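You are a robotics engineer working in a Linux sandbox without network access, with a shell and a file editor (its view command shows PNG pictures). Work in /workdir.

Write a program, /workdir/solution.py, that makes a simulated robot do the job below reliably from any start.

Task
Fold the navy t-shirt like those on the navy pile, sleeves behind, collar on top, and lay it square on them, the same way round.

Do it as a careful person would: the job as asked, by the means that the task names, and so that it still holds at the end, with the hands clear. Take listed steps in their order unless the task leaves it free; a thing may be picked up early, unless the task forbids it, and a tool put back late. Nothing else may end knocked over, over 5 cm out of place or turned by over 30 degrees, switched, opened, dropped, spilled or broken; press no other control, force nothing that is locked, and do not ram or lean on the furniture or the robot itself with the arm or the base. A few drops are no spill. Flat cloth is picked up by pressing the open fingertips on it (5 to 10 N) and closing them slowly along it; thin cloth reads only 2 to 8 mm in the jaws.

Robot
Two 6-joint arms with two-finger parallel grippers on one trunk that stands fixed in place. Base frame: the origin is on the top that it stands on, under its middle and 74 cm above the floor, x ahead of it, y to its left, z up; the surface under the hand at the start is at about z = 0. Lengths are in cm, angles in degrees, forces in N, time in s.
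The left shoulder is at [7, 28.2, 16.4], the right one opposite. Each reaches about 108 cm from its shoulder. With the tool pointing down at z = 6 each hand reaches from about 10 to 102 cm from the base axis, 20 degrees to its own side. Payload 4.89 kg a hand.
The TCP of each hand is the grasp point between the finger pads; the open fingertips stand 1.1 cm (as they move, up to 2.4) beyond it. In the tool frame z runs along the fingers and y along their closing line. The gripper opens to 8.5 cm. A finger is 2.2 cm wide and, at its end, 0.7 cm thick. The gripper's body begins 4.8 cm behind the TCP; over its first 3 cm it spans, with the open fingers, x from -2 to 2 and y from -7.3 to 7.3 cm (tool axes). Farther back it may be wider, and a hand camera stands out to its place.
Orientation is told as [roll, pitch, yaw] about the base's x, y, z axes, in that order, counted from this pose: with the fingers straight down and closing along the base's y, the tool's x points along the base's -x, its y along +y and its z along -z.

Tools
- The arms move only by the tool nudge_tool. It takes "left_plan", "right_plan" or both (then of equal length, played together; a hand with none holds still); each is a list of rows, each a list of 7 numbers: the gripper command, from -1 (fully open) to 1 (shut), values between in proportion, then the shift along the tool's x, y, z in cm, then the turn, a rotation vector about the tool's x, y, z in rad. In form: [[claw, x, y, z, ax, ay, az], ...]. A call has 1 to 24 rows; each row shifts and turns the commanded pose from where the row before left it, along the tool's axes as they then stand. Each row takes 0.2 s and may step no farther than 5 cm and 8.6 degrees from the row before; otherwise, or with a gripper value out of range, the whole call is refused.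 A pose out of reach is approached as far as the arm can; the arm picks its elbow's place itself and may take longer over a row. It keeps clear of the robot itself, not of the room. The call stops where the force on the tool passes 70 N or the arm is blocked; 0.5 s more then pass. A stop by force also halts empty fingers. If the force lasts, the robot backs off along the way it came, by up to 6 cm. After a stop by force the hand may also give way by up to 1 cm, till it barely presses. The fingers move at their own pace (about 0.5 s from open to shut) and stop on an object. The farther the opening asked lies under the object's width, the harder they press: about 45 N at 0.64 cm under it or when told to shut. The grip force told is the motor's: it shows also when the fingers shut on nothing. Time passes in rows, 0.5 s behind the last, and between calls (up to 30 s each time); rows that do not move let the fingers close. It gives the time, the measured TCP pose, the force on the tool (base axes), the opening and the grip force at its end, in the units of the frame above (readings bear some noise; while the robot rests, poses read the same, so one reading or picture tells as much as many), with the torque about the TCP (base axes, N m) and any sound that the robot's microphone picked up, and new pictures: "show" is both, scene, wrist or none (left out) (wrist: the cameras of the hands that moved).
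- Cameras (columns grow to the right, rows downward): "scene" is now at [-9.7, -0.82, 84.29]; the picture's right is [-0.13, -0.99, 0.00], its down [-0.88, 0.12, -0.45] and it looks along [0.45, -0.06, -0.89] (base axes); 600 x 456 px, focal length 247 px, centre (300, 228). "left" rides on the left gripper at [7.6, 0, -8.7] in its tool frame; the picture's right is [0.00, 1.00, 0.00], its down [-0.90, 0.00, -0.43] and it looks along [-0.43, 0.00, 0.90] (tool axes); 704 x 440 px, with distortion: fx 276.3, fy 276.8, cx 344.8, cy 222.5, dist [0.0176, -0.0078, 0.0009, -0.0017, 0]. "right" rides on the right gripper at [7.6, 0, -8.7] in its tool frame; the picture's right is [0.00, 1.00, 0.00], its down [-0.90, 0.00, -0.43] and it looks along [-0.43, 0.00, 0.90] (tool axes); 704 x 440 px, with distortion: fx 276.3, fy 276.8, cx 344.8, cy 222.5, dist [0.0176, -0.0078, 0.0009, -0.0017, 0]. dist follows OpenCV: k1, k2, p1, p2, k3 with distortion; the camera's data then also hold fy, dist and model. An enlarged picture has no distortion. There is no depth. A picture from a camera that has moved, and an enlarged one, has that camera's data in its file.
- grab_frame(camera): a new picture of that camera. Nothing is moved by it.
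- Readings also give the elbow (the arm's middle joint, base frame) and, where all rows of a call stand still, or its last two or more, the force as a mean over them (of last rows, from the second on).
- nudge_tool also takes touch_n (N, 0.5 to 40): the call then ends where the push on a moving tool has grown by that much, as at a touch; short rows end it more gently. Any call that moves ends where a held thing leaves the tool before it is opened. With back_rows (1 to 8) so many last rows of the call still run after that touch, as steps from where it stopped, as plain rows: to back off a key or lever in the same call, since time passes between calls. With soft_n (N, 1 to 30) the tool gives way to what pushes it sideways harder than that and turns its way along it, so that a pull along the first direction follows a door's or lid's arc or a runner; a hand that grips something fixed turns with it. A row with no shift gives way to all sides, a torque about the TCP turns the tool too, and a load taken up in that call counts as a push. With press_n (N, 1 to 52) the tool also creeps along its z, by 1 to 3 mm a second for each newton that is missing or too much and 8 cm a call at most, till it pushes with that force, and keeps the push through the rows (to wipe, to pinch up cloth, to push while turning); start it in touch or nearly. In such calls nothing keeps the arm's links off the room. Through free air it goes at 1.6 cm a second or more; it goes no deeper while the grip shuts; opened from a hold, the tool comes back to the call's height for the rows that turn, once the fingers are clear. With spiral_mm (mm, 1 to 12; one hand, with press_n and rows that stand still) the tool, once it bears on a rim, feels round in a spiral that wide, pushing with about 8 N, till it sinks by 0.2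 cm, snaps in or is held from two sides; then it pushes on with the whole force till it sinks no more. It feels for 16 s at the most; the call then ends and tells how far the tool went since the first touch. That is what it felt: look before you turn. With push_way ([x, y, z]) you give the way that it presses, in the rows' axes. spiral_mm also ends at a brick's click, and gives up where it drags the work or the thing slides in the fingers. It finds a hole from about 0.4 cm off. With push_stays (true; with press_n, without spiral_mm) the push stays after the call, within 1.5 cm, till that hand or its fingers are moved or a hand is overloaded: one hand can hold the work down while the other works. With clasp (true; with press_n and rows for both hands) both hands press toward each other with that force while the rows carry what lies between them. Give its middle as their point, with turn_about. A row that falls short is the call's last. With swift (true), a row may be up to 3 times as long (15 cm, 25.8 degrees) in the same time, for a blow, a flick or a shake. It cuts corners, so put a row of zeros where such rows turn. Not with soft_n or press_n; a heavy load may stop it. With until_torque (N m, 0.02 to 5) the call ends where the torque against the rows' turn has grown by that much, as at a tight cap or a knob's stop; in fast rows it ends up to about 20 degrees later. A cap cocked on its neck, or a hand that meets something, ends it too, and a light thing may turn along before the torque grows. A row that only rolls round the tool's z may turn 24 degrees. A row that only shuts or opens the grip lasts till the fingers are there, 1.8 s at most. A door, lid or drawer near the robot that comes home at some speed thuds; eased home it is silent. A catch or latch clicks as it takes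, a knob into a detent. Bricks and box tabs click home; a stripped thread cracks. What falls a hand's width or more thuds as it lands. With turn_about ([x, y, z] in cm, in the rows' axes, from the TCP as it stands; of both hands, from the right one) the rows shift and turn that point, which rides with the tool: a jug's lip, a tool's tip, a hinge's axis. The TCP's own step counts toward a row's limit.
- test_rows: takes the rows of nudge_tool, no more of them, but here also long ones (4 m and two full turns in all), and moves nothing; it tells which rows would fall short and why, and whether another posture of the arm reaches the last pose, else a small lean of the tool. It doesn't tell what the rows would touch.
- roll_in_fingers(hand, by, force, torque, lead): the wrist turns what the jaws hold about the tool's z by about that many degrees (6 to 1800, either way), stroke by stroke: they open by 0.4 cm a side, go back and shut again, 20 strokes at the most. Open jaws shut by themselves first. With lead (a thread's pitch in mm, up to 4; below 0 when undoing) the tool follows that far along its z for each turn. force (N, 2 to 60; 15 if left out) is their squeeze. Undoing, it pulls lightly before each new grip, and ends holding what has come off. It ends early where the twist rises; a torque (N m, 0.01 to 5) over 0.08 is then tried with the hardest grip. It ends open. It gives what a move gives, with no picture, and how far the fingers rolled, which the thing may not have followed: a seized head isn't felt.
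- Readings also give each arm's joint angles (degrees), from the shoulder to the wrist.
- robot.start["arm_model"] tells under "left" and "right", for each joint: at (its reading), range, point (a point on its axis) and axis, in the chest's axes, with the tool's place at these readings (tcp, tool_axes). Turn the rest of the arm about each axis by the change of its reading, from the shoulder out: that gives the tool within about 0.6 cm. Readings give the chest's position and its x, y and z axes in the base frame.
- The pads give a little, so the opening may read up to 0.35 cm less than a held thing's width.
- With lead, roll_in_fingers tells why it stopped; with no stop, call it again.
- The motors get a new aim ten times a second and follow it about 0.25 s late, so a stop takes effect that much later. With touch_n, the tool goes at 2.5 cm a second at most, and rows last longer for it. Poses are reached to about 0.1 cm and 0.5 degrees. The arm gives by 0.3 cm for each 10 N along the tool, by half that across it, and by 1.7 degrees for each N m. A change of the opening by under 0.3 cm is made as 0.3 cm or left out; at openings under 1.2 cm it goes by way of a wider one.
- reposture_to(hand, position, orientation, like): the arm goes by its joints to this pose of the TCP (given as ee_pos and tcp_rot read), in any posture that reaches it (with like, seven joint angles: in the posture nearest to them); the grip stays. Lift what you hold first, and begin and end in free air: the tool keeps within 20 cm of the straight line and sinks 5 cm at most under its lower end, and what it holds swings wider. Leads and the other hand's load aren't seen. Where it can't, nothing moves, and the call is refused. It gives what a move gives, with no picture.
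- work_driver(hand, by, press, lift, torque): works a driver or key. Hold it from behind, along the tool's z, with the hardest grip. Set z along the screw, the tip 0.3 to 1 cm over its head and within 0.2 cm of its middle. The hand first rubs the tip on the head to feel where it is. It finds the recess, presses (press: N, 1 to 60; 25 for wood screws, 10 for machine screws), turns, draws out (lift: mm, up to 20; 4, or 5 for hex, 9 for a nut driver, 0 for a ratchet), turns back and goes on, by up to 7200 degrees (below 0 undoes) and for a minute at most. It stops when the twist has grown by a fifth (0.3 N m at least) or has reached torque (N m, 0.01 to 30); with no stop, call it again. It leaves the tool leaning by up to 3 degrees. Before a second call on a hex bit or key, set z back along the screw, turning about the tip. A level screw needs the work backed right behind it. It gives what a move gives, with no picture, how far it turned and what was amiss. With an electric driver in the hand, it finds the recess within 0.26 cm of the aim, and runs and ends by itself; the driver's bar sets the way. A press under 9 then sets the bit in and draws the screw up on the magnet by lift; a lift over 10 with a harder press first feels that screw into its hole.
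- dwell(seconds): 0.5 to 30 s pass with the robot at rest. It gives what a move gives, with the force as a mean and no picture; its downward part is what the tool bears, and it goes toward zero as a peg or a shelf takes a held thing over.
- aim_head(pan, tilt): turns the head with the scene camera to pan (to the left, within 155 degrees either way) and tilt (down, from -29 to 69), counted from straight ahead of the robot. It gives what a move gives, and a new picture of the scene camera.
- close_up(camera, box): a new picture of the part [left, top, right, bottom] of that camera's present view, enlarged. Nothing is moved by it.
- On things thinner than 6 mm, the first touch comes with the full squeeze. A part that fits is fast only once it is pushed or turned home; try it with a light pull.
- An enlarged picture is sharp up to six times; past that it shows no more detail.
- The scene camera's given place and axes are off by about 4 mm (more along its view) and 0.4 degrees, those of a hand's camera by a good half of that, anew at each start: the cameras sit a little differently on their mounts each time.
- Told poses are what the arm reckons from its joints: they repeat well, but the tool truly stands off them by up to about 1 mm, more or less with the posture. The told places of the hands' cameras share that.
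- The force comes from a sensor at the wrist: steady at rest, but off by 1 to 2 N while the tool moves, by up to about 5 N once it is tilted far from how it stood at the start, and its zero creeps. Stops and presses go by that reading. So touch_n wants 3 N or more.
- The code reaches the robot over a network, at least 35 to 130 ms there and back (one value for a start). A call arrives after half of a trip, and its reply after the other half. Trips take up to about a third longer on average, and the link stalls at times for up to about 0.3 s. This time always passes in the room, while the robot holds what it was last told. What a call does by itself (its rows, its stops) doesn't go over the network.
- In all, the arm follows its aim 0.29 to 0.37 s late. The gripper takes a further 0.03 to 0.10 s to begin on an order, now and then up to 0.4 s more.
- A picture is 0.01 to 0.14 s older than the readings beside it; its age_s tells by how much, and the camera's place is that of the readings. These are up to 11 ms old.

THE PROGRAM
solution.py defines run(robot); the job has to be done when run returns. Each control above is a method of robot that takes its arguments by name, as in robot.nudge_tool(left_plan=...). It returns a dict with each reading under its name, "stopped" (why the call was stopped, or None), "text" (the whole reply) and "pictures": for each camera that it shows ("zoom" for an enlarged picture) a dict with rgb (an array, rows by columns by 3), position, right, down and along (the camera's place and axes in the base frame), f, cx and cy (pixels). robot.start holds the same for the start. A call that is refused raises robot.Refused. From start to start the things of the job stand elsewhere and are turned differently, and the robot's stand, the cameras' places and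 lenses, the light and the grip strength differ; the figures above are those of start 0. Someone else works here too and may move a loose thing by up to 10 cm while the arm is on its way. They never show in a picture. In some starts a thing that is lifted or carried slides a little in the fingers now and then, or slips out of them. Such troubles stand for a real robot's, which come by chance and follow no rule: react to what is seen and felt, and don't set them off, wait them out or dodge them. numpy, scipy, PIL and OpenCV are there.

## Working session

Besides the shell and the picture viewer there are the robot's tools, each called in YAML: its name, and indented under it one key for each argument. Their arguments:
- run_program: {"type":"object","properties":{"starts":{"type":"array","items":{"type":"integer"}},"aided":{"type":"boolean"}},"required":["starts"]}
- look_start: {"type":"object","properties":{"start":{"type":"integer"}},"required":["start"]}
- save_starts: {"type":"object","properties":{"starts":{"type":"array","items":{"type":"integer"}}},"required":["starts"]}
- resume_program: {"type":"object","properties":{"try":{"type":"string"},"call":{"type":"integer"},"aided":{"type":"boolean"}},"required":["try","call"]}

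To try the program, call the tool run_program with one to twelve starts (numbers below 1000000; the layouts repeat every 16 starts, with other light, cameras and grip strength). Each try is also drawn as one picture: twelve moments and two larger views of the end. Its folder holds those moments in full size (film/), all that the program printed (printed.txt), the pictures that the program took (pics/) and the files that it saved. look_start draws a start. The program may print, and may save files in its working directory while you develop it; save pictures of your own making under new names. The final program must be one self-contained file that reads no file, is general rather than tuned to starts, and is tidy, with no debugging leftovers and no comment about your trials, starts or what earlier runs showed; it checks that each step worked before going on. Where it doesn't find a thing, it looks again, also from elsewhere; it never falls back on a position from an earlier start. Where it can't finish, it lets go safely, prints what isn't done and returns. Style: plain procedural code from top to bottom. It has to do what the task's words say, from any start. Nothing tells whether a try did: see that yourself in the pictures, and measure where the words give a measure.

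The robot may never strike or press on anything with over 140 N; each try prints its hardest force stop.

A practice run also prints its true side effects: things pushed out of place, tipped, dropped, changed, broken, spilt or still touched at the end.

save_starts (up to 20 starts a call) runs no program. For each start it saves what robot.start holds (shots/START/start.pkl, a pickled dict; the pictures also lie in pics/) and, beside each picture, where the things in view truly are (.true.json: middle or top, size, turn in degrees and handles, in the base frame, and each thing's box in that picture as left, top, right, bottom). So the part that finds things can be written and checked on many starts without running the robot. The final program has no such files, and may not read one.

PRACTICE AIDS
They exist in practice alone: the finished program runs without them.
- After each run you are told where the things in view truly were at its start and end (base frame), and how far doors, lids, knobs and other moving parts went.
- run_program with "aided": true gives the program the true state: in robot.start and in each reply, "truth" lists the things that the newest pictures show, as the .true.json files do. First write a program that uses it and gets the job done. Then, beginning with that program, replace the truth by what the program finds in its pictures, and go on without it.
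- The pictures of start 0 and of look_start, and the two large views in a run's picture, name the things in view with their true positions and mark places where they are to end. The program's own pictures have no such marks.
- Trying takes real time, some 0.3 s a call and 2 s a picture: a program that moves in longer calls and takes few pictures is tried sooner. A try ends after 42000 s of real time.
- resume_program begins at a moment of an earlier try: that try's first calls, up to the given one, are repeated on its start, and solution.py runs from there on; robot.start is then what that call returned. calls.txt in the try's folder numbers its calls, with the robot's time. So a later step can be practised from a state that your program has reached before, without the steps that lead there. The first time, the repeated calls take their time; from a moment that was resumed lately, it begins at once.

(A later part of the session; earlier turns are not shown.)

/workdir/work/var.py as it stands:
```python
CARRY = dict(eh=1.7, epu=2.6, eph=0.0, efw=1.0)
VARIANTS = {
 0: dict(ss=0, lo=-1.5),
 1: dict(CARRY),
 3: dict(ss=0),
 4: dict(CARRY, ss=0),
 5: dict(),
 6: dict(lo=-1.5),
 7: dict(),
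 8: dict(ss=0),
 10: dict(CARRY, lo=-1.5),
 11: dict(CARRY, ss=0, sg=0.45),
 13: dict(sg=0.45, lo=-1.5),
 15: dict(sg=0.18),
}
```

```bash
cd /workdir && cat work/steps.py | head -420
```

```text
def view_pose(target, distance, heading=0, pitch=0):
    """The pose from which a hand's camera sees a spot clear of its open fingers."""
    frame = about(unit(90), pitch) @ upright(heading)
    ray = frame @ about(unit(90), -16) @ UP
    return target - distance * ray - frame @ CAMERA, frame, 8.5


def outline_near(picture, z, spot, thinnest=0.3, reach=42):
    """The outline of the navy patch at a spot, or None."""
    found = outlines(navy_mask(top_view(picture, z, spot, reach), thinnest), spot, reach)
    found = [line for line in found if np.linalg.norm((centroid(line) - spot)[:2]) < 18]
    return min(found, key=lambda line: np.linalg.norm((centroid(line) - spot)[:2]) / area(line), default=None)


def mirror_axis(line):
    """The heading from hem to collar of a spread shirt."""
    middle = centroid(line)
    points = (line - middle)[::4]

    def misfit(heading):
        across = unit(heading + 90)
        return cKDTree(points).query(points - 2 * np.outer(points @ across, across))[0].mean()

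    heading = min(np.arange(-90, 90, 3.0), key=misfit)
    heading = min(np.arange(heading - 3, heading + 3, 0.25), key=misfit)
    cuff = extreme(points, unit(heading + 90))
    return heading if cuff @ unit(heading) > 0 else heading - np.copysign(180, heading)


def folded_shape(line):
    """Middle, heading of the collar, length and width of a folded shirt; the collar's end is the hollow one."""
    middle, heading, length, width = rectangle(line, 0)
    if width > length:
        heading, length, width = heading + 90, width, length
    along, across = (line - middle) @ unit(heading), (line - middle) @ unit(heading + 90)
    ends = [np.mean(way * along[(way * along > 0) & (abs(across) < 0.42 * width)]) for way in (1, -1)]
    if ends[0] > ends[1]:
        heading -= np.copysign(180, heading)
    log("shape", middle.round(1), round(heading, 1), round(length, 1), round(width, 1), np.round(ends, 2), round(area(line) / length / width, 3))
    return {"middle": middle, "heading": heading, "length": length, "width": width}


def height_of_print(pictures, spot):
    """The height at which two pictures of a printed shirt agree best."""
    def misfit(z):
        a, b = (top_view(picture, z, spot, 7).sum(axis=2).ravel() for picture in pictures)
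        return -np.corrcoef(a, b)[0, 1]

    z = min(np.arange(0, 16, 0.5), key=misfit)
    return min(np.arange(z - 0.5, z + 0.5, 0.1), key=misfit)


def side_corners(line, heading, side):
    """The hem's corner and the cuff's upper corner on one side of the shirt."""
    along, outward = unit(heading), side * unit(heading + 90)
    return extreme(line, outward - along), extreme(line, outward + 0.3 * along)


def spans(line, heading):
    """The shirt's width at the hem and at the cuffs."""
    left, right = side_corners(line, heading, 1), side_corners(line, heading, -1)
    return (np.array(left) - np.array(right)) @ unit(heading + 90)


def gap_to(pile, point):
    """How far a point on the table lies from the pile."""
    offset = point - pile["middle"]
    return np.hypot(max(abs(offset @ unit(pile["heading"])) - pile["length"] / 2, 0),
                    max(abs(offset @ unit(pile["heading"] + 90)) - pile["width"] / 2, 0))


def around(hand, spot, reach=24):
    """The table round a spot in a hand's latest picture: its points, which are navy and which are bare."""
    view = top_view(state["reading"]["pictures"][hand], 0.5, spot, reach)
    light = view.sum(axis=2)
    navy = navy_pixels(view) > 0
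    steps = np.arange(-reach, reach, CELL)
    points = np.dstack(np.meshgrid(spot[0] + steps, spot[1] + steps, [0.0], indexing="ij"))
    return points, navy, ~navy & (light > 0.6 * np.percentile(light[light > 0], 85))


def still_there(grips, line):
    """Whether the cloth under the hands lies as its outline says."""
    for hand, grip in grips.items():
        points, navy, bare = around(hand, grip["pin"])
        near = np.linalg.norm((points - grip["pin"])[..., :2], axis=2) < 6
        depth = np.array([cv2.pointPolygonTest(line[:, :2].astype(np.float32), (x, y), True) for x, y, _ in points[near]])
        wrong = np.sum(navy[near] & (abs(depth + 2.2) < 0.8) | bare[near] & (depth > 1.3)) * CELL ** 2
        log("wrong", hand, round(wrong, 1))
        if wrong > 6:
            return False
    return True


def shoulders_left(grips):
    """Whether any cloth has stayed behind the raised hands."""
    for hand, grip in grips.items():
        points, navy, _ = around(hand, grip["pin"])
        offset = points - pose(hand)[0]
        beside = abs(offset @ np.cross(grip["inward"], UP)) < 7
        behind = -offset @ grip["inward"]
        log("behind", hand, [round(float(np.sum(navy & beside & (behind > k) & (behind < 12))) * CELL ** 2, 1) for k in (2, 3, 4, 5, 6, 7)])
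        if np.sum(navy & beside & (behind > P["bk"]) & (behind < 12)) * CELL ** 2 > 1.5:
            return True
    return False


# ----------------------------------------------------------------- looking

def navy_things(picture, z):
    """The outlines of the navy things on the table in front of the robot, the largest first."""
    centre, reach = np.array([40.0, 0.0, 0.0]), 66
    mask = navy_mask(top_view(picture, z, centre, reach), 2)
    mask[:int((reach - 32) / CELL)] = mask[int((reach + 34) / CELL):] = 0
    return [line for line in outlines(mask, centre, reach) if area(line) > 80]


def survey():
    """Pictures of the table: the scene camera's first, then from above with each hand."""
    yield state["reading"]["pictures"]["scene"]
    for side, hand in ((-1, "right"), (1, "left")):
        move({hand: [view_pose(np.array([38.0, 30.0 * side, 0.0]), 52)]}, show="wrist")
        yield state["reading"]["pictures"][hand]


def find_things():
    """The rough place of the spread shirt, and the measured pile."""
    for picture in survey():
        found = navy_things(picture, 1.0)
        if len(found) < 2 or area(found[0]) < 800:
            continue
        for line in found[1:3]:
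            move({"left": [view_pose(centroid(found[0]), 50)], "right": [pile_view(centroid(line) + 5 * UP + 12 * unit(90))]})
            pile = measure_pile(centroid(line))
            if pile is not None and pile["print"] > 5:
                return centroid(found[0]), pile
    raise Unfinished("the navy t-shirt and its pile were not both found")


def pile_view(top):
    return view_pose(top, 34, 0, 18)


def see_pile(spot, z):
    """The pile's outline from the right hand's camera, and the picture; it looks again from farther off if need be."""
    for rise in (0, 6, 12):
        move({"right": [pile_view(spot + (z + rise) * UP)]}, show="wrist")
        picture = state["reading"]["pictures"]["right"]
        line = outline_near(picture, z, spot, 1.3)
        if line is not None:
            spot, offset = centroid(line), np.linalg.norm(centroid(line) - spot)
            if offset < 5 and 250 < area(line) < 700:
                return line, picture
    return None, None


def measure_pile(spot):
    """The pile's place, heading, size, height and the area of the print on it, or None."""
    move({"right": [pile_view(spot + 5 * UP + 12 * unit(90))]}, show="wrist")
    aside = state["reading"]["pictures"]["right"]
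    line = outline_near(aside, 5, spot, 1.3)
    line, above = see_pile(spot if line is None else centroid(line), 5)
    if line is None:
        return None
    spot = centroid(line)
    z = height_of_print((aside, above), spot)
    pile = folded_shape(outline_near(above, z - 1, spot, 1.3))
    light = top_view(above, z, spot, 7).sum(axis=2)
    printed = np.argwhere(light > 1.5 * np.median(light)) * CELL + spot[:2] - 7
    pile.update(height=z, print=len(printed) * CELL ** 2, emblem=printed.mean(axis=0) - pile["middle"][:2] if len(printed) else np.zeros(2))
    log("height", round(z, 2), "print", round(pile["print"], 1), pile["emblem"].round(1))
    return pile


def look(spot, distance, turn, z):
    """The shirt's outline from the left hand's camera; it looks again if the shirt is not well in view."""
    for farther in (0, 3, 6):
        aside = (np.array([50.0, spot[1] - 30, 26.0]), upright(-turn), 8.5)
        move({"left": [view_pose(spot, distance + farther, turn)], "right": [aside]}, show="wrist")
        line = outline_near(state["reading"]["pictures"]["left"], z, spot)
        if line is not None:
            spot, offset = centroid(line), np.linalg.norm(centroid(line) - spot)
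            if offset < 0.17 * distance:
                return line
    raise Unfinished("the navy t-shirt was lost from sight")


# ------------------------------------------------------------ cloth skills

def holds(hand):
    return state["reading"][hand + "_gripper_width"] > 0.13


def lift(hands, width):
    """Raise the hands straight up, open by so much, till no cloth can cling to them."""
    goals = {hand: [(pose(hand)[0] + 10 * UP, pose(hand)[1], width)] for hand in hands}
    return move(goals) or move(goals)


def let_go():
    """Open both hands where they are and raise them."""
    move({hand: [(pose(hand)[0] + rise * UP, pose(hand)[1], 4.5) for rise in (0.2, 0.4, 0.6)] for hand in HANDS})
    lift(HANDS, 4.5)


def tip_pose(tip, frame, width):
    """The pose that puts the lowest corner of the fingertips level with a point."""
    return tip + 1.1 * abs(frame[2, 0]) * UP - TIP * frame[:, 2], frame, width


def straddle(grip, width, rise=0):
    """The pose with the inner fingertip on the grip's pin and the outer one lower by the cloth's step."""
    tilt = min(np.degrees(np.arctan2(grip["step"], np.sqrt(max((width + 0.7) ** 2 - grip["step"] ** 2, 0)))), P["cap"])
    turn = about(np.cross(grip["inward"], UP), tilt)
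    return tip_pose(grip["pin"] - turn @ grip["inward"] * width / 2 + rise * UP, turn @ grip["frame"], width)


def pinch(grips, width, force):
    """Press the open fingertips on the cloth and close them, the inner finger keeping its place."""
    if not move({hand: [straddle(grip, width)] for hand, grip in grips.items()}):
        return False
    plans = {}
    for hand, grip in grips.items():
        parts = (1, 1, 0.8, 0.6, 0.45, 0.3, 0.15, 0.05, 0.05) if grip["step"] else (1, 1, 0.75, 0.5, 0.25, 0, 0)
        path = [straddle(grip, width * part) for part in parts]
        plans[hand + "_plan"] = rows_for(path[0], [(p, r, w if w > 1.2 else 0) for p, r, w in path])
    state["reading"] = state["robot"].nudge_tool(**plans, press_n=force)
    log("pinch", brief())
    return all(holds(hand) for hand in grips)


def unpinch(grips, width):
    """Open the fingers where they pinched, so that the cloth lies as before."""
    move({hand: [straddle(grip, width * part, 0.1) for part in (0.35, 0.7, 1)] for hand, grip in grips.items()})
    lift(grips, width)


def release_poses(grip):
    """Poses that open the fingers forward at the grip's end, tip the pinched edge over and rise from it."""
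    wide, push = grip["wide"], grip["push"]
    stops = [(0.05, 0, 0), (0.3 * wide - 0.3, 0, 0.6 * wide), (wide / 2 - 0.4, 0.1, wide), (wide / 2 - 0.35, 0.1, wide),
             (wide / 2 + push, grip.get("ph", 0.4), wide), (wide / 2 + push + grip.get("fw", 0.3), grip["clear"], wide)]
    return [tip_pose(grip["end"] + run * grip["inward"] + rise * UP, grip["frame"], width) for run, rise, width in stops]


def stroke_pose(grip, width, rise=0):
    """The pose with the rear fingertip just behind the grip's end and the front one a little higher."""
    return straddle({"pin": grip["end"] + (grip["so"] - 0.7) * grip["inward"] - 0.2 * UP, "inward": -grip["inward"],
                     "frame": grip["frame"], "step": -P["sg"]}, width, rise)


def stroke_poses(grip):
    """Poses that stand for the stroke when the reach is tested."""
    return [stroke_pose(grip, width, -0.5) for width in (1.4, 5.8)]


def smooth_out(grips):
    """Let go of an edge and unroll it: one fingertip holds the cloth down while the other skims forward."""
    move({hand: release_poses(grip) for hand, grip in grips.items()}, show=SHOW)
    if all(grip["stroke"] for grip in grips.values()) and move({hand: [stroke_pose(grip, 1.4, rise) for rise in (2.4, 0)] for hand, grip in grips.items()}):
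        widths = [1.4, 1.4] + list(np.linspace(1.4, 5.8, P["sr"] + 1)) + [5.8]
        paths = {hand: [stroke_pose(grip, width) for width in widths] for hand, grip in grips.items()}
        state["reading"] = state["robot"].nudge_tool(**{hand + "_plan": rows_for(path[0], path[1:]) for hand, path in paths.items()},
                                                     press_n=P["sn"])
        log("spread", brief())
        lift(grips, 5.8)
    else:
        lift(grips, 3)


def arc(grip, rows):
    """Poses that carry a pinched edge over from the grip's pin to its end."""
    pin, end = grip["pin"], grip["end"]
    half = np.linalg.norm((end - pin)[:2]) / 2
    path = []
    for part in np.arange(rows + 1) / rows:
        across = 0.15 * (1 - np.cos(np.pi * part)) + 0.7 * part
        tip = pin + (end - pin) * [across, across, part] + 0.7 * half * np.sin(np.pi * part) * (1 - 0.25 * part) * UP
        path.append(tip_pose(tip, grip["frame"], 0))
    return path


def progress(paths):
    """The index of the pose that the hands have come to on their paths."""
    return int(np.argmin(sum(np.array([np.linalg.norm(p - pose(hand)[0]) for p, _, _ in path]) for hand, path in paths.items())))


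def fold_over(choices, line, width, rows):
    """Try to pinch an edge and lay it over, by the first choice of grips in reach; tells whether any is."""
    for grips in choices:
        hover = {hand: [(grip["via"], grip["frame"], width), straddle(grip, width, 4)] for hand, grip in grips.items()}
        over = {hand: arc(grip, rows) for hand, grip in grips.items()}
        if feasible({hand: hover[hand] + [straddle(grip, width, -0.3)] + over[hand][::2] + stroke_poses(grip)
                     for hand, grip in grips.items()}):
            break
    else:
        return False
    if not (move(hover, show="wrist") and still_there(grips, line)):
        lift(grips, width)
        return True
    grips = {hand: grip for hand, grip in grips.items() if grip["needed"]}
    over = {hand: over[hand] for hand in grips}
    if not pinch(grips, width, 6):
        unpinch(grips, width)
        return True
    if not move({hand: path[1:] for hand, path in over.items()}, step=5):
        # The cloth has slipped from a hand: early on it falls back, later it falls forward, and the hands go with it.
        at = progress(over)
        move({hand: path[at::-1] if at < rows / 2 else path[at:] for hand, path in over.items()}, step=5)
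        if at < rows / 2:
            unpinch(grips, width)
            return True
    log("over", brief())
    smooth_out(grips)
    return True


def slide(spots, heading, shift):
    """Press open fingertips on two spots of the shirt and slide it along the table."""
    move({hand: [(spot + rise * UP, upright(heading[hand]), 6) for rise in (12, 2.4)] for hand, spot in spots.items()})
    count = int(np.ceil(np.linalg.norm(shift) / 1.2))
    plans = {hand + "_plan": [[claw(6)] + [0] * 6] * 3 + [[claw(6)] + (pose(hand)[1].T @ shift / count).tolist() + [0] * 3] * count
             for hand in spots}
    state["reading"] = state["robot"].nudge_tool(**plans, press_n=6)
    log("slide", brief())
    lift(spots, 6)


def roll(hand, degrees, wait=0, **options):
    """Turn an open hand about the upright, to the left."""
    count = int(np.ceil(abs(degrees) / (16 if wait else 23)))
    plan = [[-1] + [0] * 6] * wait + [[-1, 0, 0, 0, 0, 0, -np.radians(degrees) / count]] * count
    state["reading"] = state["robot"].nudge_tool(**{hand + "_plan": plan}, **options)


# ------------------------------------------------------------------- steps

def pull(line, heading, shift):
    """Slide the shirt by the top of its back."""
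    upper = line[line @ unit(heading) > np.max(line @ unit(heading)) - 7]
    middle = centroid(upper)
    half = np.ptp(upper @ unit(heading + 90)) / 4
    slide({hand: middle - 3.5 * unit(heading) + side * max(half, 7) * unit(heading + 90) for hand, side in HANDS.items()},
          {hand: heading - 90 * side for hand, side in HANDS.items()}, shift)


def bring_in_reach(spot):
    """Slide the spread shirt away from the trunk if its hem is too near; gives its outline and heading."""
    for _ in range(TRIES):
        line = look(spot, 50, 0, 0.2)
        spot, heading = centroid(line), mirror_axis(line)
        log("shirt", spot.round(1), heading, round(area(line)))
        if abs(heading) > 45:
            raise Unfinished("the t-shirt does not lie with its hem toward the robot")
        if line[:, 0].min() > 13.5:
            return line, heading
        pull(line, heading, (15 - line[:, 0].min()) * unit(0))
    raise Unfinished("the t-shirt could not be brought into reach")


def side_grips(line, heading, side, flaps):
    """Ways to take the hem's corner and the cuff and to lay them over by their flaps, the most upright first."""
    along, inward = unit(heading), -side * unit(heading + 90)
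    hem, cuff = side_corners(line, heading, side)
    log("side", side, hem.round(1), cuff.round(1), np.round(flaps, 1))
    near, far = list(HANDS)[::side]
    for pitch, far_pitch in ((0, 0), (12, 0), (22, 0), (30, 0), (33, 0), (36, 0), (33, 12), (38, 20)):
        for hands in ((near, far), (far, near))[:1 if side > 0 else 2]:
            grips = {}
            for hand, corner, flap, lean, height, via in zip(
                    hands, (hem + (1.0 if pitch else 1.3) * along, cuff - (1.0 if far_pitch else 0.3) * along), flaps,
                    (pitch, far_pitch), (P["hs"], 1.0 if side > 0 else 1.3),
                    (hem + 14 * along - 2 * inward, cuff + 4 * along + (31 if hands[0] == near else 0) * inward)):
                pin = corner + P["p"] * inward
                grips[hand] = {"pin": pin + 0.3 * UP, "end": pin + 2 * (max(flap, P["mf"]) - P["p"]) * inward + height * UP,
                               "inward": inward, "frame": about(unit(heading + 90), lean) @ upright(heading),
                               "via": via + 17 * UP, "step": 0, "needed": flap > SLACK, "so": P["so"],
                               "wide": P["sw"], "push": P["sp"], "clear": P["sc"], "stroke": P["ss"]}
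            log("try", pitch, far_pitch, hands[0])
            yield grips


def fold_side(line, heading, side, goal, pile):
    """Fold one side in with its sleeve till the shirt has the spans of the goal; gives its outline."""
    along, across = unit(heading), unit(heading + 90)
    for attempt in range(TRIES + 2):
        flaps = spans(line, heading) - goal
        log("flaps", np.round(flaps, 1))
        if max(flaps) < SLACK:
            return line
        if attempt > TRIES:
            raise Unfinished("a side of the t-shirt could not be folded in")
        gap = min(gap_to(pile, corner) for corner in side_corners(line, heading, side))
        log("gap", round(gap, 1))
        if gap < 4.2:
            corner = extreme(line, -side * across - along) + 4 * side * across
            slide({"left": corner + 9 * along, "right": corner + 36 * along},
                  {"left": heading - 90, "right": heading + 90}, (gap - 5.7) * side * across)
        elif not fold_over(side_grips(line, heading, side, flaps), line, P["p"] + 1, 11):
            pull(line, heading, (16.5 - line[:, 0].min()) * unit(0) - np.clip(centroid(line)[1], -2, 2) * unit(90))
        spot = centroid(line)
        line = look(spot, 50, 0, 0.2) if side > 0 or gap < 4.2 else look(spot, 42, -90, 0.4)


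def hem_grips(line, heading):
    """Ways to take the hem's corners and to lay them a little short of the shoulders, the most upright first."""
    upper = line[(line - centroid(line)) @ unit(heading) > 0]
    middle, seen, length, width = rectangle(upper, heading)
    heading = seen if abs(seen - heading) > 6 else heading
    along, across = unit(heading), unit(heading + 90)
    top = upper[upper @ along > np.max(upper @ along) - 9]
    middle = np.max(top @ along) * along + (np.max(top @ across) + np.min(top @ across)) / 2 * across
    corners = {hand: extreme(line, side * across - along) for hand, side in HANDS.items()}
    span = np.linalg.norm(corners["left"] - corners["right"])
    end = middle - (P["set"] + P["hp"]) * along + P["hh"] * UP
    log("hem", middle.round(1), round(seen, 1), round(width, 1), round(span, 1), round(np.ptp(line @ along), 1))
    for lean in (0, 8, 16):
        grips = {}
        for hand, side in HANDS.items():
            pin = corners[hand] - side * P["inset"] * across + P["hp"] * along
```

```bash
cd /workdir && cat work/steps.py | sed -n 420,605p; cat work/dbg.py; cat work/sigs.py; cat work/mk.sh
```

```text
            pin = corners[hand] - side * P["inset"] * across + P["hp"] * along
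            frame = about(along, side * lean if side * middle[1] > 0 else 0) @ upright(heading - 90 * side)
            grips[hand] = {"pin": pin + 0.4 * UP, "end": end + side * (span / 2 - P["inset"]) * across, "inward": along, "frame": frame,
                           "via": pin + 10 * along + 4 * side * across + 15 * UP, "step": 0, "needed": True, "so": P["hso"],
                           "wide": P["hw"], "push": P["hpu"], "clear": P["hc"], "stroke": True}
        yield grips


def fold_hem(line, heading, pile):
    """Fold the lower half of the strip up over the sleeves; gives the outline of the folded shirt."""
    for _ in range(TRIES):
        if not fold_over(hem_grips(line, heading), line, P["hp"] + 1, 15):
            pull(line, heading, (16.5 - line[:, 0].min()) * unit(0) - np.clip(centroid(line)[1], -3, 3) * unit(90))
        line = look(centroid(line) + 11 * unit(heading), 32, -90, 0.5)
        _, _, length, width = rectangle(line, heading)
        if length < 1.6 * pile["length"]:
            break
        line = look(centroid(line), 42, -90, 0.4)
    if abs(length - pile["length"]) > 4 or abs(width - pile["width"]) > 4:
        raise Unfinished("the t-shirt is not folded to the size of those on the pile")
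    return line


def turn_round(line):
    """Turn the folded shirt on the table under the open fingertips till its collar faces the robot."""
    for attempt in range(TRIES + 1):
        shirt = folded_shape(line)
        angle = (180 - shirt["heading"] + 90) % 360 - 90
        angle = angle - 360 if angle > 90 else angle
        if abs(angle) < 10:
            return line
        if attempt == TRIES:
            raise Unfinished("the folded t-shirt could not be turned round")
        roll("left", 180 if angle < -60 else 1)
        frame = pose("left")[1]
        move({"left": [(shirt["middle"] + rise * UP, frame, 8.5) for rise in (7, 2.6)]})
        roll("left", angle + np.copysign(4, angle), 3, press_n=10)
        log("spin", brief())
        lift(["left"], 8.5)
        line = look(shirt["middle"], 30, -90, 0.5)


def with_shoulders(line):
    """A folded shirt's shape, with the places across it where each hand has its shoulder, beside the collar's points."""
    shirt = folded_shape(line)
    along, across = unit(shirt["heading"]), unit(shirt["heading"] + 90)
    offsets = (line - shirt["middle"]) @ across
    points = [extreme(line[abs(offsets - side * shirt["width"] / 4) < shirt["width"] / 5], along) for side in (1, -1)]
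    neck = points[0] - points[1]
    skew = -np.degrees(np.arctan2(neck @ along, neck @ across))
    fold = ((line - shirt["middle"]) @ along < 0) & (abs(offsets) < 0.35 * shirt["width"])
    slant = -np.degrees(np.arctan(np.polyfit(offsets[fold], line[fold] @ along, 1)[0]))
    log("neck", np.round([(p - shirt["middle"]) @ across for p in points], 1), round(skew, 1), round(slant, 1))
    shirt["heading"] += np.clip((skew + slant) / 2, -6, 6)
    along, across = unit(shirt["heading"]), unit(shirt["heading"] + 90)
    shirt["collar"] = (np.mean(points, axis=0) - shirt["middle"]) @ along
    centre = np.clip((shirt["middle"] - np.mean(points, axis=0)) @ across, -1, 1)
    half = np.clip(np.linalg.norm(neck) / 2 + P["v"], 0.3 * shirt["width"], 0.42 * shirt["width"])
    shirt["shoulders"] = {hand: centre + side * half for hand, side in HANDS.items()}
    shirt["centre"] = centre
    return shirt


def laying_poses(shirt, pile, hand, lean):
    """Poses that bring the hanging shirt to the pile's near edge and lay it down toward the collar, and the grip there."""
    side, hang = HANDS[hand], shirt["length"] - P["b"]
    onward, sideways = unit(pile["heading"]), unit(pile["heading"] + 90)
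    start = (pile["middle"] - (shirt["length"] / 2 + P["back"]) * onward + (shirt["shoulders"][hand] - P["cc"] * shirt["centre"]) * sideways
             + pile["height"] * UP)
    stops = [(9, hang + 3.5, 21, 27), (0.3 + P["lo"], hang + 2.5, 35, 27), (0.8 + P["lo"], hang, 35, 27), (0.45 * hang + P["lo"], 0.62 * hang, 35, 27),
             (hang - 3, 5.5, 17, (27 + lean) / 2), (hang, P["eh"], 0, lean)]
    path = [tip_pose(start + run * onward + rise * UP + (P["sv"] * (1 - run / hang) + P["ev"] * run / hang) * sideways,
                     about(sideways, pitch) @ about(onward, -roll) @ upright(pile["heading"] - 90 * side), 0)
            for run, rise, pitch, roll in stops]
    return path, {"end": start + hang * onward + P["eh"] * UP, "frame": path[-1][1], "inward": onward, "so": P["eso"],
                  "wide": P["ew"], "push": P["epu"], "clear": 8, "stroke": True, "ph": P["eph"], "fw": P["efw"]}


def plan_laying(shirt, pile, lead):
    """The most upright way to lay the shirt on the pile that is in reach after these leading poses."""
    for lean in (0, 15, 27, 36):
        plan = {hand: laying_poses(shirt, pile, hand, lean) for hand in HANDS}
        if feasible({hand: lead[hand] + path + stroke_poses(grip) for hand, (path, grip) in plan.items()}):
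            log("end pose", lean)
            return plan
    raise Unfinished("the pile is out of the arms' reach")


def pick_up(line, pile):
    """Take the folded shirt by shoulders and hem together and let it hang; gives its shape as it lay."""
    for attempt in range(TRIES):
        shirt = with_shoulders(line)
        inward, across = -unit(shirt["heading"]), -unit(shirt["heading"] + 90)
        opening, hang = P["b"] - P["a"] + (0, 0.5, -0.5)[attempt], shirt["length"] - P["b"]
        grips, hover, rise = {}, {}, {}
        for hand, side in HANDS.items():
            frame = upright(shirt["heading"] + 90 * side)
            pin = shirt["middle"] + (P["b"] - shirt["collar"]) * inward + shirt["shoulders"][hand] * across + (0.3 + P["dh"]) * UP
            grips[hand] = {"pin": pin, "inward": inward, "frame": frame, "step": P["dh"]}
            hover[hand] = [(pin + 5 * side * across + 15 * UP, frame, opening), straddle(grips[hand], opening, 4)]
            rise[hand] = [straddle(grips[hand], 0)] + [tip_pose(pin + run * inward + up * UP, frame, 0) for run, up in
                                                       ((0.7, 3), (4.5, 8.5), (12, hang - 3), (12, hang + pile["height"] + 3))]
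        plan_laying(shirt, pile, {hand: hover[hand] + rise[hand] for hand in HANDS})
        if move(hover, show="wrist") and still_there(grips, line):
            if (pinch(grips, opening, P["pf"] + attempt) and move({hand: rise[hand][1:3] for hand in HANDS}, step=3, show="wrist")
                    and not shoulders_left(grips) and move({hand: rise[hand][3:] for hand in HANDS}, step=3, show=SHOW)):
                log("hang", brief())
                return shirt
            at = progress(rise)
            move({hand: rise[hand][at::-1] for hand in HANDS}, step=3)
            unpinch(grips, opening)
        lift(HANDS, opening)
        line = look(shirt["middle"], 30, -90, 0.5)
    raise Unfinished("the folded t-shirt could not be picked up with all its layers")


def pile_in_scene(pile):
    """Middle and heading of the pile as the scene camera sees it, or None."""
    for line in navy_things(state["robot"].grab_frame(camera="scene")["pictures"]["scene"], pile["height"] - 1):
        middle, heading, length, width = rectangle(line, pile["heading"])
        log("scene pile", middle.round(1), round(heading, 1), round(length, 1), round(width, 1))
        if np.linalg.norm(middle - pile["middle"]) < 14 and abs(length - pile["length"]) < 4 and abs(width - pile["width"]) < 4:
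            return middle, heading
    return None


def stack(line, pile):
    """Lay the folded shirt chest up on the pile."""
    pile_line, _ = see_pile(pile["middle"], pile["height"] - 1)
    if pile_line is None:
        raise Unfinished("the navy pile was lost from sight")
    pile.update(folded_shape(pile_line))
    before = pile_in_scene(pile)
    shirt = pick_up(line, pile)
    after = pile_in_scene(pile)
    if before and after and np.linalg.norm(after[0] - before[0]) > 1.5:
        pile.update(middle=pile["middle"] + after[0] - before[0], heading=pile["heading"] + after[1] - before[1])
    plan = plan_laying(shirt, pile, {hand: [] for hand in HANDS})
    for part, step in ((slice(0, 2), 3), (slice(2, None), 2.5)):
        legs = {hand: path[part] for hand, (path, _) in plan.items()}
        move(legs, step=step, turn=7, show=SHOW) or move({hand: path[progress(legs):] for hand, path in legs.items()}, step=step, turn=7)
    log("laid", brief())
    smooth_out({hand: grip for hand, (_, grip) in plan.items()})


def check_pile(pile):
    """See that the pile has grown by the shirt, print up, and has kept its outline."""
    move({"left": [(pile["middle"] + [14, 34, 26], upright(-90), 8.5)],
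          "right": [pile_view(pile["middle"] + 5 * UP + 12 * unit(90))]})
    now = measure_pile(pile["middle"])
    if now is None or now["height"] < pile["height"] + 0.5 or now["print"] < 0.5 * pile["print"]:
        raise Unfinished("the t-shirt does not lie chest up on the pile")
    if now["emblem"] @ pile["emblem"] < 0:
        raise Unfinished("the t-shirt does not lie the same way round as the pile")
    turn = abs((now["heading"] - pile["heading"] + 90) % 180 - 90)
    shift = np.linalg.norm(now["middle"] - pile["middle"])
    growth = max(now[side] - pile[side] for side in ("length", "width"))
    log("final", round(turn, 1), round(shift, 1), round(growth, 1))
    if turn > 15 or shift + growth / 2 > 2.5:
        raise Unfinished("the t-shirt does not lie square on the pile")


def job():
    spot, pile = find_things()
    line, heading = bring_in_reach(spot)
    line = fold_side(line, heading, 1, (spans(line, heading) + pile["width"]) / 2 + P["F"], pile)
    line = fold_side(line, heading, -1, pile["width"] + np.array(P["F2"]), pile)
    truth("strip")
    line = fold_hem(line, heading, pile)
    truth("packet")
    line = turn_round(line)
    truth("spun")
    stack(line, pile)
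    try:
        check_pile(pile)
    finally:
        truth("end")


def run(robot):
    state["robot"], state["reading"] = robot, robot.start
    try:
        job()
    except Unfinished as problem:
        let_go()
        print("Not done:", problem)

import builtins
SHOW = "wrist"
P = dict(p=2.8, hs=1.0, F=(0.3, 0.9), F2=(0.2, 0.7), mf=6.0, inset=1.8, set=3.7, hp=2.6, hh=1.6, a=1.6, b=6.5, v=1.4, pf=10, eh=2.0, back=-0.4,
         cap=25, dh=0.7, so=0.2, hso=0.4, eso=0.3, sn=3.5, bk=5, cc=0.7, sv=0.9, ev=-0.4, lo=0, sg=0.3, sr=10, ss=1,
         sw=2.2, sp=0.8, sc=5, hw=2.8, hpu=0.9, hc=5, ew=3.6, epu=1.2, eph=0.4, efw=0.3)
def log(*a):
    with open("log.txt", "a") as f:
        builtins.print(*a, file=f)
print = log
def brief():
    r = state["reading"]
    return f"t={r['clock']} w={r['left_gripper_width']},{r['right_gripper_width']} z={r['left_ee_pos'][2]},{r['right_ee_pos'][2]} {r['stopped'] or ''}"
def truth(tag):
    for t in state["reading"].get("truth", []):
        if t["name"] == "navy t-shirt":
            log("TRUE", tag, {k: t[k] for k in ("centre", "corners", "own_corners", "neck", "top_z")})
_run = run
def run(robot):
    try: no = startno(robot)
    except Exception: no = None
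    P.update(VARIANTS.get(no, {})); log(no, VARIANTS.get(no, {}))
    _run(robot)
SIG = {(278.9, 56.63): 3, (237.3, 51.05): 39, (247.0, 54.08): 23, (260.8, 55.29): 8, (230.0, 66.79): 5, (254.7, 52.01): 26, (255.2, 52.18): 9, (237.0, 54.67): 2, (233.3, 66.02): 11, (243.1, 56.99): 13, (277.8, 63.41): 6, (236.7, 52.42): 14, (245.7, 64.75): 29, (243.5, 52.5): 7, (247.1, 67.51): 0, (233.1, 52.36): 10, (271.8, 55.16): 18, (287.0, 58.48): 15, (237.7, 50.61): 32, (261.1, 46.29): 12, (234.3, 64.92): 16, (274.9, 56.39): 4, (254.7, 60.05): 1, (293.7, 63.13): 34}
def startno(robot):
    f=robot.start['pictures']['scene']['f']; x=robot.start['left_ee_pos'][0]
    return SIG[min(SIG,key=lambda k:abs(k[0]-f)+abs(k[1]-x))]
cd /workdir; cat work/base.py work/steps.py work/sigs.py work/var.py work/dbg.py $1 > solution.py; python3 -c "import ast;ast.parse(open('solution.py').read())"
```

run_program:
  starts: [0,1,3,4,5,6,7,8,10,11,13,15]
  aided: true

```text
start 0: the program ran to its end; ended at 109 s after 55 calls; force stops 0; side effects: none; picture: runs/021_start0/film.png
truly, at the start (base frame, cm): navy t-shirt middle [38.1, 2.0, 0.2], its own corners (two of the hem, then the upper outer ends) [[15.0, -14.7, 0.2], [15.0, 18.6, 0.2], [49.6, 27.2, 0.3], [49.6, -23.2, 0.3]], the middle of its top edge [58.4, 2.0, 0.2], 100% lying open; mailing bags pack middle [62.5, 45.0, 1.8], turned -90.0 degrees; folded red t-shirt middle [36.5, 40.8, 3.1], turned -89.0 degrees; folded navy t-shirt middle [32.2, -34.9, 5.2], turned -105.0 degrees; folded red t-shirt middle [36.9, 40.1, 1.0], turned -91.0 degrees; tissue paper pack middle [62.5, -41.0, 1.8], turned -90.0 degrees; folded navy t-shirt middle [32.0, -35.4, 3.1], turned -103.0 degrees; folded navy t-shirt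 middle [32.4, -35.9, 1.0], turned -106.0 degrees
truly, at the end (base frame, cm): navy t-shirt middle [30.9, -34.5, 7.4], its own corners (two of the hem, then the upper outer ends) [[41.3, -32.3, 7.5], [38.7, -39.6, 7.5], [31.3, -31.4, 7.6], [32.7, -37.8, 6.7]], the middle of its top edge [41.5, -36.7, 6.4], 28% lying open; folded navy t-shirt middle [32.2, -34.9, 5.2], turned -105.0 degrees; folded navy t-shirt middle [32.0, -35.4, 3.1], turned -103.0 degrees; folded navy t-shirt middle [32.4, -35.9, 1.0], turned -106.0 degrees; tissue paper pack middle [62.5, -41.0, 1.8], turned -90.0 degrees

start 1: the program ran to its end; ended at 119 s after 64 calls; force stops 0; side effects: none; picture: runs/021_start1/film.png
truly, at the start (base frame, cm): navy t-shirt middle [38.1, 12.0, 0.2], its own corners (two of the hem, then the upper outer ends) [[15.0, -4.7, 0.2], [15.0, 28.6, 0.2], [49.6, 37.2, 0.3], [49.6, -13.2, 0.3]], the middle of its top edge [58.4, 12.0, 0.2], 100% lying open; mailing bags pack middle [62.5, 55.0, 1.8], turned -90.0 degrees; folded red t-shirt middle [36.5, 50.8, 3.1], turned -89.0 degrees; folded red t-shirt middle [36.9, 50.1, 1.0], turned -91.0 degrees; tissue paper pack middle [62.5, -31.0, 1.8], turned -90.0 degrees; folded navy t-shirt middle [36.5, -28.4, 5.2], turned -96.0 degrees; folded navy t-shirt middle [36.3, -28.8, 3.1], turned -95.0 degrees; folded navy t-shirt middle [36.8, -29.6, 1.0], turned -98.0 degrees
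truly, at the end (base frame, cm): navy t-shirt middle [37.0, -29.1, 7.5], its own corners (two of the hem, then the upper outer ends) [[47.4, -26.2, 7.3], [45.8, -33.2, 7.2], [38.4, -24.9, 8.1], [38.9, -34.7, 7.1]], the middle of its top edge [47.6, -29.2, 6.9], 26% lying open; folded navy t-shirt middle [36.5, -28.4, 5.2], turned -96.0 degrees; folded navy t-shirt middle [36.3, -28.8, 3.1], turned -95.0 degrees; folded navy t-shirt middle [36.8, -29.6, 1.0], turned -98.0 degrees; tissue paper pack middle [62.5, -31.0, 1.8], turned -90.0 degrees

start 3: the program ran to its end; ended at 108 s after 59 calls; force stops 0; side effects: none; picture: runs/021_start3/film.png
truly, at the start (base frame, cm): navy t-shirt middle [38.1, 12.0, 0.2], its own corners (two of the hem, then the upper outer ends) [[15.0, -4.7, 0.2], [15.0, 28.6, 0.2], [49.6, 37.2, 0.3], [49.6, -13.2, 0.3]], the middle of its top edge [58.4, 12.0, 0.2], 100% lying open; mailing bags pack middle [62.5, 55.0, 1.8], turned -90.0 degrees; folded red t-shirt middle [36.5, 50.8, 3.1], turned -89.0 degrees; tissue paper pack middle [62.5, -31.0, 1.8], turned -90.0 degrees; folded red t-shirt middle [36.9, 50.1, 1.0], turned -91.0 degrees; folded navy t-shirt middle [26.6, -24.3, 5.2], turned -78.0 degrees; folded navy t-shirt middle [26.6, -23.9, 3.1], turned -77.0 degrees; folded navy t-shirt middle [27.3, -24.2, 1.0], turned -80.0 degrees
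truly, at the end (base frame, cm): navy t-shirt middle [25.2, -24.9, 7.5], its own corners (two of the hem, then the upper outer ends) [[34.2, -18.5, 7.3], [34.6, -25.6, 7.1], [24.2, -22.3, 7.2], [27.5, -26.0, 6.7]], the middle of its top edge [35.7, -22.1, 7.1], 27% lying open; folded navy t-shirt middle [26.6, -24.3, 5.2], turned -78.0 degrees; folded navy t-shirt middle [26.6, -23.9, 3.1], turned -77.0 degrees; folded navy t-shirt middle [27.3, -24.2, 1.0], turned -80.0 degrees; tissue paper pack middle [62.5, -31.0, 1.8], turned -90.0 degrees

start 4: the program ran to its end; ended at 108 s after 56 calls; force stops 0; side effects: none; picture: runs/021_start4/film.png
truly, at the start (base frame, cm): navy t-shirt middle [38.1, 7.0, 0.2], its own corners (two of the hem, then the upper outer ends) [[15.0, -9.7, 0.2], [15.0, 23.6, 0.2], [49.6, 32.2, 0.3], [49.6, -18.2, 0.3]], the middle of its top edge [58.4, 7.0, 0.2], 100% lying open; mailing bags pack middle [62.5, 50.0, 1.8], turned -90.0 degrees; tissue paper pack middle [62.5, -36.0, 1.8], turned -90.0 degrees; folded red t-shirt middle [36.5, 45.8, 3.1], turned -89.0 degrees; folded red t-shirt middle [36.9, 45.1, 1.0], turned -91.0 degrees; folded navy t-shirt middle [26.6, -32.5, 5.2], turned -71.0 degrees; folded navy t-shirt middle [26.5, -32.7, 3.1], turned -70.0 degrees; folded navy t-shirt middle [27.3, -32.8, 1.0], turned -72.0 degrees
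truly, at the end (base frame, cm): navy t-shirt middle [25.6, -32.5, 7.6], its own corners (two of the hem, then the upper outer ends) [[33.3, -27.1, 7.1], [35.1, -33.2, 7.6], [25.7, -28.9, 8.8], [27.9, -35.5, 7.8]], the middle of its top edge [36.2, -29.0, 6.4], 28% lying open; folded navy t-shirt middle [26.6, -32.5, 5.2], turned -71.0 degrees; folded navy t-shirt middle [26.5, -32.7, 3.1], turned -70.0 degrees; folded navy t-shirt middle [27.3, -32.8, 1.0], turned -72.0 degrees; tissue paper pack middle [62.5, -36.0, 1.8], turned -90.0 degrees; microfibre lens cloth middle [28.1, -76.2, 16.1], its own corners [[18.3, -67.8, 16.2], [19.6, -85.5, 16.1], [37.3, -84.3, 16.2], [36.0, -66.7, 16.1]], 100% lying open

start 5: the program ran to its end; ended at 119 s after 63 calls; force stops 0; side effects: none; picture: runs/021_start5/film.png
truly, at the start (base frame, cm): navy t-shirt middle [38.1, -8.0, 0.2], its own corners (two of the hem, then the upper outer ends) [[15.0, -24.7, 0.2], [15.0, 8.6, 0.2], [49.6, 17.2, 0.3], [49.6, -33.2, 0.3]], the middle of its top edge [58.4, -8.0, 0.2], 100% lying open; mailing bags pack middle [62.5, 35.0, 1.8], turned -90.0 degrees; tissue paper pack middle [62.5, -51.0, 1.8], turned -90.0 degrees; folded navy t-shirt middle [29.7, -48.2, 5.2], turned -105.0 degrees; folded navy t-shirt middle [29.4, -48.6, 3.1], turned -103.0 degrees; folded navy t-shirt middle [29.9, -49.1, 1.0], turned -106.0 degrees; folded red t-shirt middle [36.5, 30.8, 3.1], turned -89.0 degrees; folded red t-shirt middle [36.9, 30.1, 1.0], turned -91.0 degrees
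truly, at the end (base frame, cm): navy t-shirt middle [29.5, -47.6, 7.3], its own corners (two of the hem, then the upper outer ends) [[40.7, -47.2, 7.6], [38.6, -54.0, 7.8], [29.6, -43.4, 7.6], [31.8, -51.6, 7.0]], the middle of its top edge [39.5, -46.2, 7.7], 29% lying open; folded navy t-shirt middle [29.7, -48.2, 5.2], turned -105.0 degrees; folded navy t-shirt middle [29.4, -48.6, 3.1], turned -103.0 degrees; folded navy t-shirt middle [29.9, -49.1, 1.0], turned -106.0 degrees

start 6: the program ran to its end; ended at 115 s after 63 calls; force stops 0; side effects: none; picture: runs/021_start6/film.png
truly, at the start (base frame, cm): navy t-shirt middle [38.1, 12.0, 0.2], its own corners (two of the hem, then the upper outer ends) [[15.0, -4.7, 0.2], [15.0, 28.6, 0.2], [49.6, 37.2, 0.3], [49.6, -13.2, 0.3]], the middle of its top edge [58.4, 12.0, 0.2], 100% lying open; mailing bags pack middle [62.5, 55.0, 1.8], turned -90.0 degrees; folded red t-shirt middle [36.5, 50.8, 3.1], turned -89.0 degrees; folded red t-shirt middle [36.9, 50.1, 1.0], turned -91.0 degrees; folded navy t-shirt middle [35.1, -27.0, 5.2], turned -95.0 degrees; tissue paper pack middle [62.5, -31.0, 1.8], turned -90.0 degrees; folded navy t-shirt middle [34.9, -27.3, 3.1], turned -94.0 degrees
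truly, at the end (base frame, cm): navy t-shirt middle [34.4, -27.0, 7.4], its own corners (two of the hem, then the upper outer ends) [[44.2, -25.2, 7.3], [44.3, -30.7, 7.3], [35.5, -23.4, 7.6], [37.0, -32.1, 7.2]], the middle of its top edge [45.3, -27.4, 7.2], 26% lying open; folded navy t-shirt middle [35.1, -27.0, 5.2], turned -95.0 degrees; folded navy t-shirt middle [34.9, -27.3, 3.1], turned -94.0 degrees; folded navy t-shirt middle [35.4, -28.1, 1.0], turned -97.0 degrees; tissue paper pack middle [62.5, -31.0, 1.8], turned -90.0 degrees

start 7: the program ran to its end; ended at 123 s after 61 calls; force stops 0; side effects: none; picture: runs/021_start7/film.png
truly, at the start (base frame, cm): navy t-shirt middle [38.1, 2.0, 0.2], its own corners (two of the hem, then the upper outer ends) [[15.0, -14.7, 0.2], [15.0, 18.6, 0.2], [49.6, 27.2, 0.3], [49.6, -23.2, 0.3]], the middle of its top edge [58.4, 2.0, 0.2], 100% lying open; tissue paper pack middle [62.5, -41.0, 1.8], turned -90.0 degrees; folded navy t-shirt middle [37.2, -39.5, 5.2], turned -102.0 degrees; folded navy t-shirt middle [37.0, -40.1, 3.1], turned -101.0 degrees; folded navy t-shirt middle [37.4, -40.6, 1.0], turned -104.0 degrees; folded red t-shirt middle [36.5, 40.8, 3.1], turned -89.0 degrees; folded red t-shirt middle [36.9, 40.1, 1.0], turned -91.0 degrees; mailing bags pack middle [62.5, 45.0, 1.8], turned -90.0 degrees
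truly, at the end (base frame, cm): navy t-shirt middle [34.3, -40.2, 7.8], its own corners (two of the hem, then the upper outer ends) [[33.8, -26.6, 4.5], [42.8, -43.8, 7.2], [36.3, -35.9, 8.2], [37.9, -42.7, 6.8]], the middle of its top edge [41.4, -41.3, 7.6], 26% lying open; folded navy t-shirt middle [37.2, -39.5, 5.2], turned -102.0 degrees; folded navy t-shirt middle [37.0, -40.1, 3.1], turned -101.0 degrees; folded navy t-shirt middle [37.4, -40.6, 1.0], turned -104.0 degrees; lens cleaner pump middle [61.8, -77.0, 28.0], slid to -0.0 (shut 0.0, open 0.6); tissue paper pack middle [62.5, -41.0, 1.8], turned -90.0 degrees
truly, parts that move: lens cleaner pump slides from 0 (shut) to 6 (open) mm: -0 at the start, -0 to -0 on the way, -0 at the end

start 8: the program ran to its end; ended at 106 s after 59 calls; force stops 0; side effects: none; picture: runs/021_start8/film.png
truly, at the start (base frame, cm): navy t-shirt middle [38.1, 12.0, 0.2], its own corners (two of the hem, then the upper outer ends) [[15.0, -4.7, 0.2], [15.0, 28.6, 0.2], [49.6, 37.2, 0.3], [49.6, -13.2, 0.3]], the middle of its top edge [58.4, 12.0, 0.2], 100% lying open; mailing bags pack middle [62.5, 55.0, 1.8], turned -90.0 degrees; folded red t-shirt middle [36.5, 50.8, 3.1], turned -89.0 degrees; tissue paper pack middle [62.5, -31.0, 1.8], turned -90.0 degrees; folded red t-shirt middle [36.9, 50.1, 1.0], turned -91.0 degrees; folded navy t-shirt middle [23.5, -22.7, 5.2], turned -104.0 degrees; folded navy t-shirt middle [23.3, -23.3, 3.1], turned -103.0 degrees
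truly, at the end (base frame, cm): navy t-shirt middle [22.5, -22.9, 7.7], its own corners (two of the hem, then the upper outer ends) [[33.2, -20.0, 7.4], [29.3, -27.4, 7.1], [23.0, -20.2, 7.3], [23.5, -26.6, 6.8]], the middle of its top edge [32.9, -24.8, 6.5], 26% lying open; folded navy t-shirt middle [23.5, -22.7, 5.2], turned -104.0 degrees; folded navy t-shirt middle [23.3, -23.3, 3.1], turned -103.0 degrees; folded navy t-shirt middle [23.7, -23.8, 1.0], turned -105.0 degrees; tissue paper pack middle [62.5, -31.0, 1.8], turned -90.0 degrees

start 10: the program ran to its end; ended at 123 s after 59 calls; force stops 0; side effects: none; picture: runs/021_start10/film.png
truly, at the start (base frame, cm): navy t-shirt middle [38.1, 2.0, 0.2], its own corners (two of the hem, then the upper outer ends) [[15.0, -14.7, 0.2], [15.0, 18.6, 0.2], [49.6, 27.2, 0.3], [49.6, -23.2, 0.3]], the middle of its top edge [58.4, 2.0, 0.2], 100% lying open; folded red t-shirt middle [36.5, 40.8, 3.1], turned -89.0 degrees; folded red t-shirt middle [36.9, 40.1, 1.0], turned -91.0 degrees; mailing bags pack middle [62.5, 45.0, 1.8], turned -90.0 degrees; tissue paper pack middle [62.5, -41.0, 1.8], turned -90.0 degrees; folded navy t-shirt middle [29.9, -35.4, 5.2], turned -69.0 degrees; folded navy t-shirt middle [29.8, -35.7, 3.1], turned -68.0 degrees; folded navy t-shirt middle [30.6, -35.8, 1.0], turned -70.0 degrees
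truly, at the end (base frame, cm): navy t-shirt middle [29.2, -36.2, 7.4], its own corners (two of the hem, then the upper outer ends) [[36.8, -29.2, 7.3], [39.5, -36.4, 7.1], [28.6, -32.4, 8.4], [32.9, -39.3, 7.7]], the middle of its top edge [39.6, -31.9, 6.4], 28% lying open; folded navy t-shirt middle [29.9, -35.4, 5.2], turned -69.0 degrees; folded navy t-shirt middle [29.8, -35.7, 3.1], turned -68.0 degrees; folded navy t-shirt middle [30.6, -35.8, 1.0], turned -70.0 degrees; tissue paper pack middle [62.5, -41.0, 1.8], turned -90.0 degrees

start 11: the program ran to its end; ended at 117 s after 59 calls; force stops 0; side effects: none; picture: runs/021_start11/film.png
truly, at the start (base frame, cm): navy t-shirt middle [38.1, -3.0, 0.2], its own corners (two of the hem, then the upper outer ends) [[15.0, -19.7, 0.2], [15.0, 13.6, 0.2], [49.6, 22.2, 0.3], [49.6, -28.2, 0.3]], the middle of its top edge [58.4, -3.0, 0.2], 100% lying open; folded navy t-shirt middle [38.3, -39.4, 5.2], turned -96.0 degrees; mailing bags pack middle [62.5, 40.0, 1.8], turned -90.0 degrees; folded navy t-shirt middle [38.1, -39.9, 3.1], turned -95.0 degrees; folded navy t-shirt middle [38.6, -40.7, 1.0], turned -98.0 degrees; tissue paper pack middle [62.5, -46.0, 1.8], turned -90.0 degrees; folded red t-shirt middle [36.5, 35.8, 3.1], turned -89.0 degrees; folded red t-shirt middle [36.9, 35.1, 1.0], turned -91.0 degrees
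truly, at the end (base frame, cm): navy t-shirt middle [38.9, -38.8, 7.5], its own corners (two of the hem, then the upper outer ends) [[48.2, -36.7, 7.0], [47.1, -44.2, 7.2], [39.9, -35.0, 8.3], [39.8, -43.1, 7.2]], the middle of its top edge [49.6, -41.5, 6.1], 27% lying open; folded navy t-shirt middle [38.3, -39.4, 5.2], turned -96.0 degrees; folded navy t-shirt middle [38.1, -39.9, 3.1], turned -95.0 degrees; folded navy t-shirt middle [38.6, -40.7, 1.0], turned -98.0 degrees; tissue paper pack middle [62.5, -46.0, 1.8], turned -90.0 degrees

start 13: the program ran to its end; ended at 120 s after 59 calls; force stops 0; side effects: none; picture: runs/021_start13/film.png
truly, at the start (base frame, cm): navy t-shirt middle [38.1, 2.0, 0.2], its own corners (two of the hem, then the upper outer ends) [[15.0, -14.7, 0.2], [15.0, 18.6, 0.2], [49.6, 27.2, 0.3], [49.6, -23.2, 0.3]], the middle of its top edge [58.4, 2.0, 0.2], 100% lying open; tissue paper pack middle [62.5, -41.0, 1.8], turned -90.0 degrees; mailing bags pack middle [62.5, 45.0, 1.8], turned -90.0 degrees; folded navy t-shirt middle [32.7, -40.5, 5.2], turned -113.0 degrees; folded red t-shirt middle [36.5, 40.8, 3.1], turned -89.0 degrees; folded red t-shirt middle [36.9, 40.1, 1.0], turned -91.0 degrees; folded navy t-shirt middle [32.4, -40.3, 3.1], turned -112.0 degrees; folded navy t-shirt middle [32.7, -40.8, 1.0], turned -115.0 degrees
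truly, at the end (base frame, cm): navy t-shirt middle [33.0, -40.2, 7.4], its own corners (two of the hem, then the upper outer ends) [[42.9, -40.4, 7.2], [40.4, -47.5, 7.2], [34.9, -37.0, 7.9], [33.9, -43.5, 6.7]], the middle of its top edge [42.7, -45.5, 6.3], 28% lying open; folded navy t-shirt middle [32.7, -40.5, 5.2], turned -113.0 degrees; folded navy t-shirt middle [32.4, -40.3, 3.1], turned -112.0 degrees; folded navy t-shirt middle [32.7, -40.8, 1.0], turned -115.0 degrees; tissue paper pack middle [62.5, -41.0, 1.8], turned -90.0 degrees; microfibre lens cloth middle [28.1, -81.2, 16.1], its own corners [[18.3, -72.8, 16.2], [19.6, -90.5, 16.1], [37.3, -89.3, 16.2], [36.0, -71.7, 16.1]], 100% lying open; lens cleaner bottle middle [61.8, -77.0, 21.4], turned -70.0 degrees

start 15: the program ran to its end; ended at 115 s after 63 calls; force stops 0; side effects: none; picture: runs/021_start15/film.png
truly, at the start (base frame, cm): navy t-shirt middle [38.1, 12.0, 0.2], its own corners (two of the hem, then the upper outer ends) [[15.0, -4.7, 0.2], [15.0, 28.6, 0.2], [49.6, 37.2, 0.3], [49.6, -13.2, 0.3]], the middle of its top edge [58.4, 12.0, 0.2], 100% lying open; mailing bags pack middle [62.5, 55.0, 1.8], turned -90.0 degrees; folded red t-shirt middle [36.5, 50.8, 3.1], turned -89.0 degrees; folded red t-shirt middle [36.9, 50.1, 1.0], turned -91.0 degrees; folded navy t-shirt middle [27.4, -25.9, 5.2], turned -89.0 degrees; folded navy t-shirt middle [27.5, -25.7, 3.1], turned -88.0 degrees; folded navy t-shirt middle [28.0, -26.5, 1.0], turned -90.0 degrees; tissue paper pack middle [62.5, -31.0, 1.8], turned -90.0 degrees
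truly, at the end (base frame, cm): navy t-shirt middle [26.8, -26.0, 7.5], its own corners (two of the hem, then the upper outer ends) [[36.2, -22.2, 7.2], [36.5, -29.4, 7.2], [27.3, -22.4, 8.2], [29.2, -31.0, 7.4]], the middle of its top edge [37.1, -25.3, 6.7], 26% lying open; folded navy t-shirt middle [27.4, -25.9, 5.2], turned -89.0 degrees; folded navy t-shirt middle [27.5, -25.7, 3.1], turned -87.0 degrees; folded navy t-shirt middle [28.0, -26.5, 1.0], turned -90.0 degrees; tissue paper pack middle [62.5, -31.0, 1.8], turned -90.0 degrees
```

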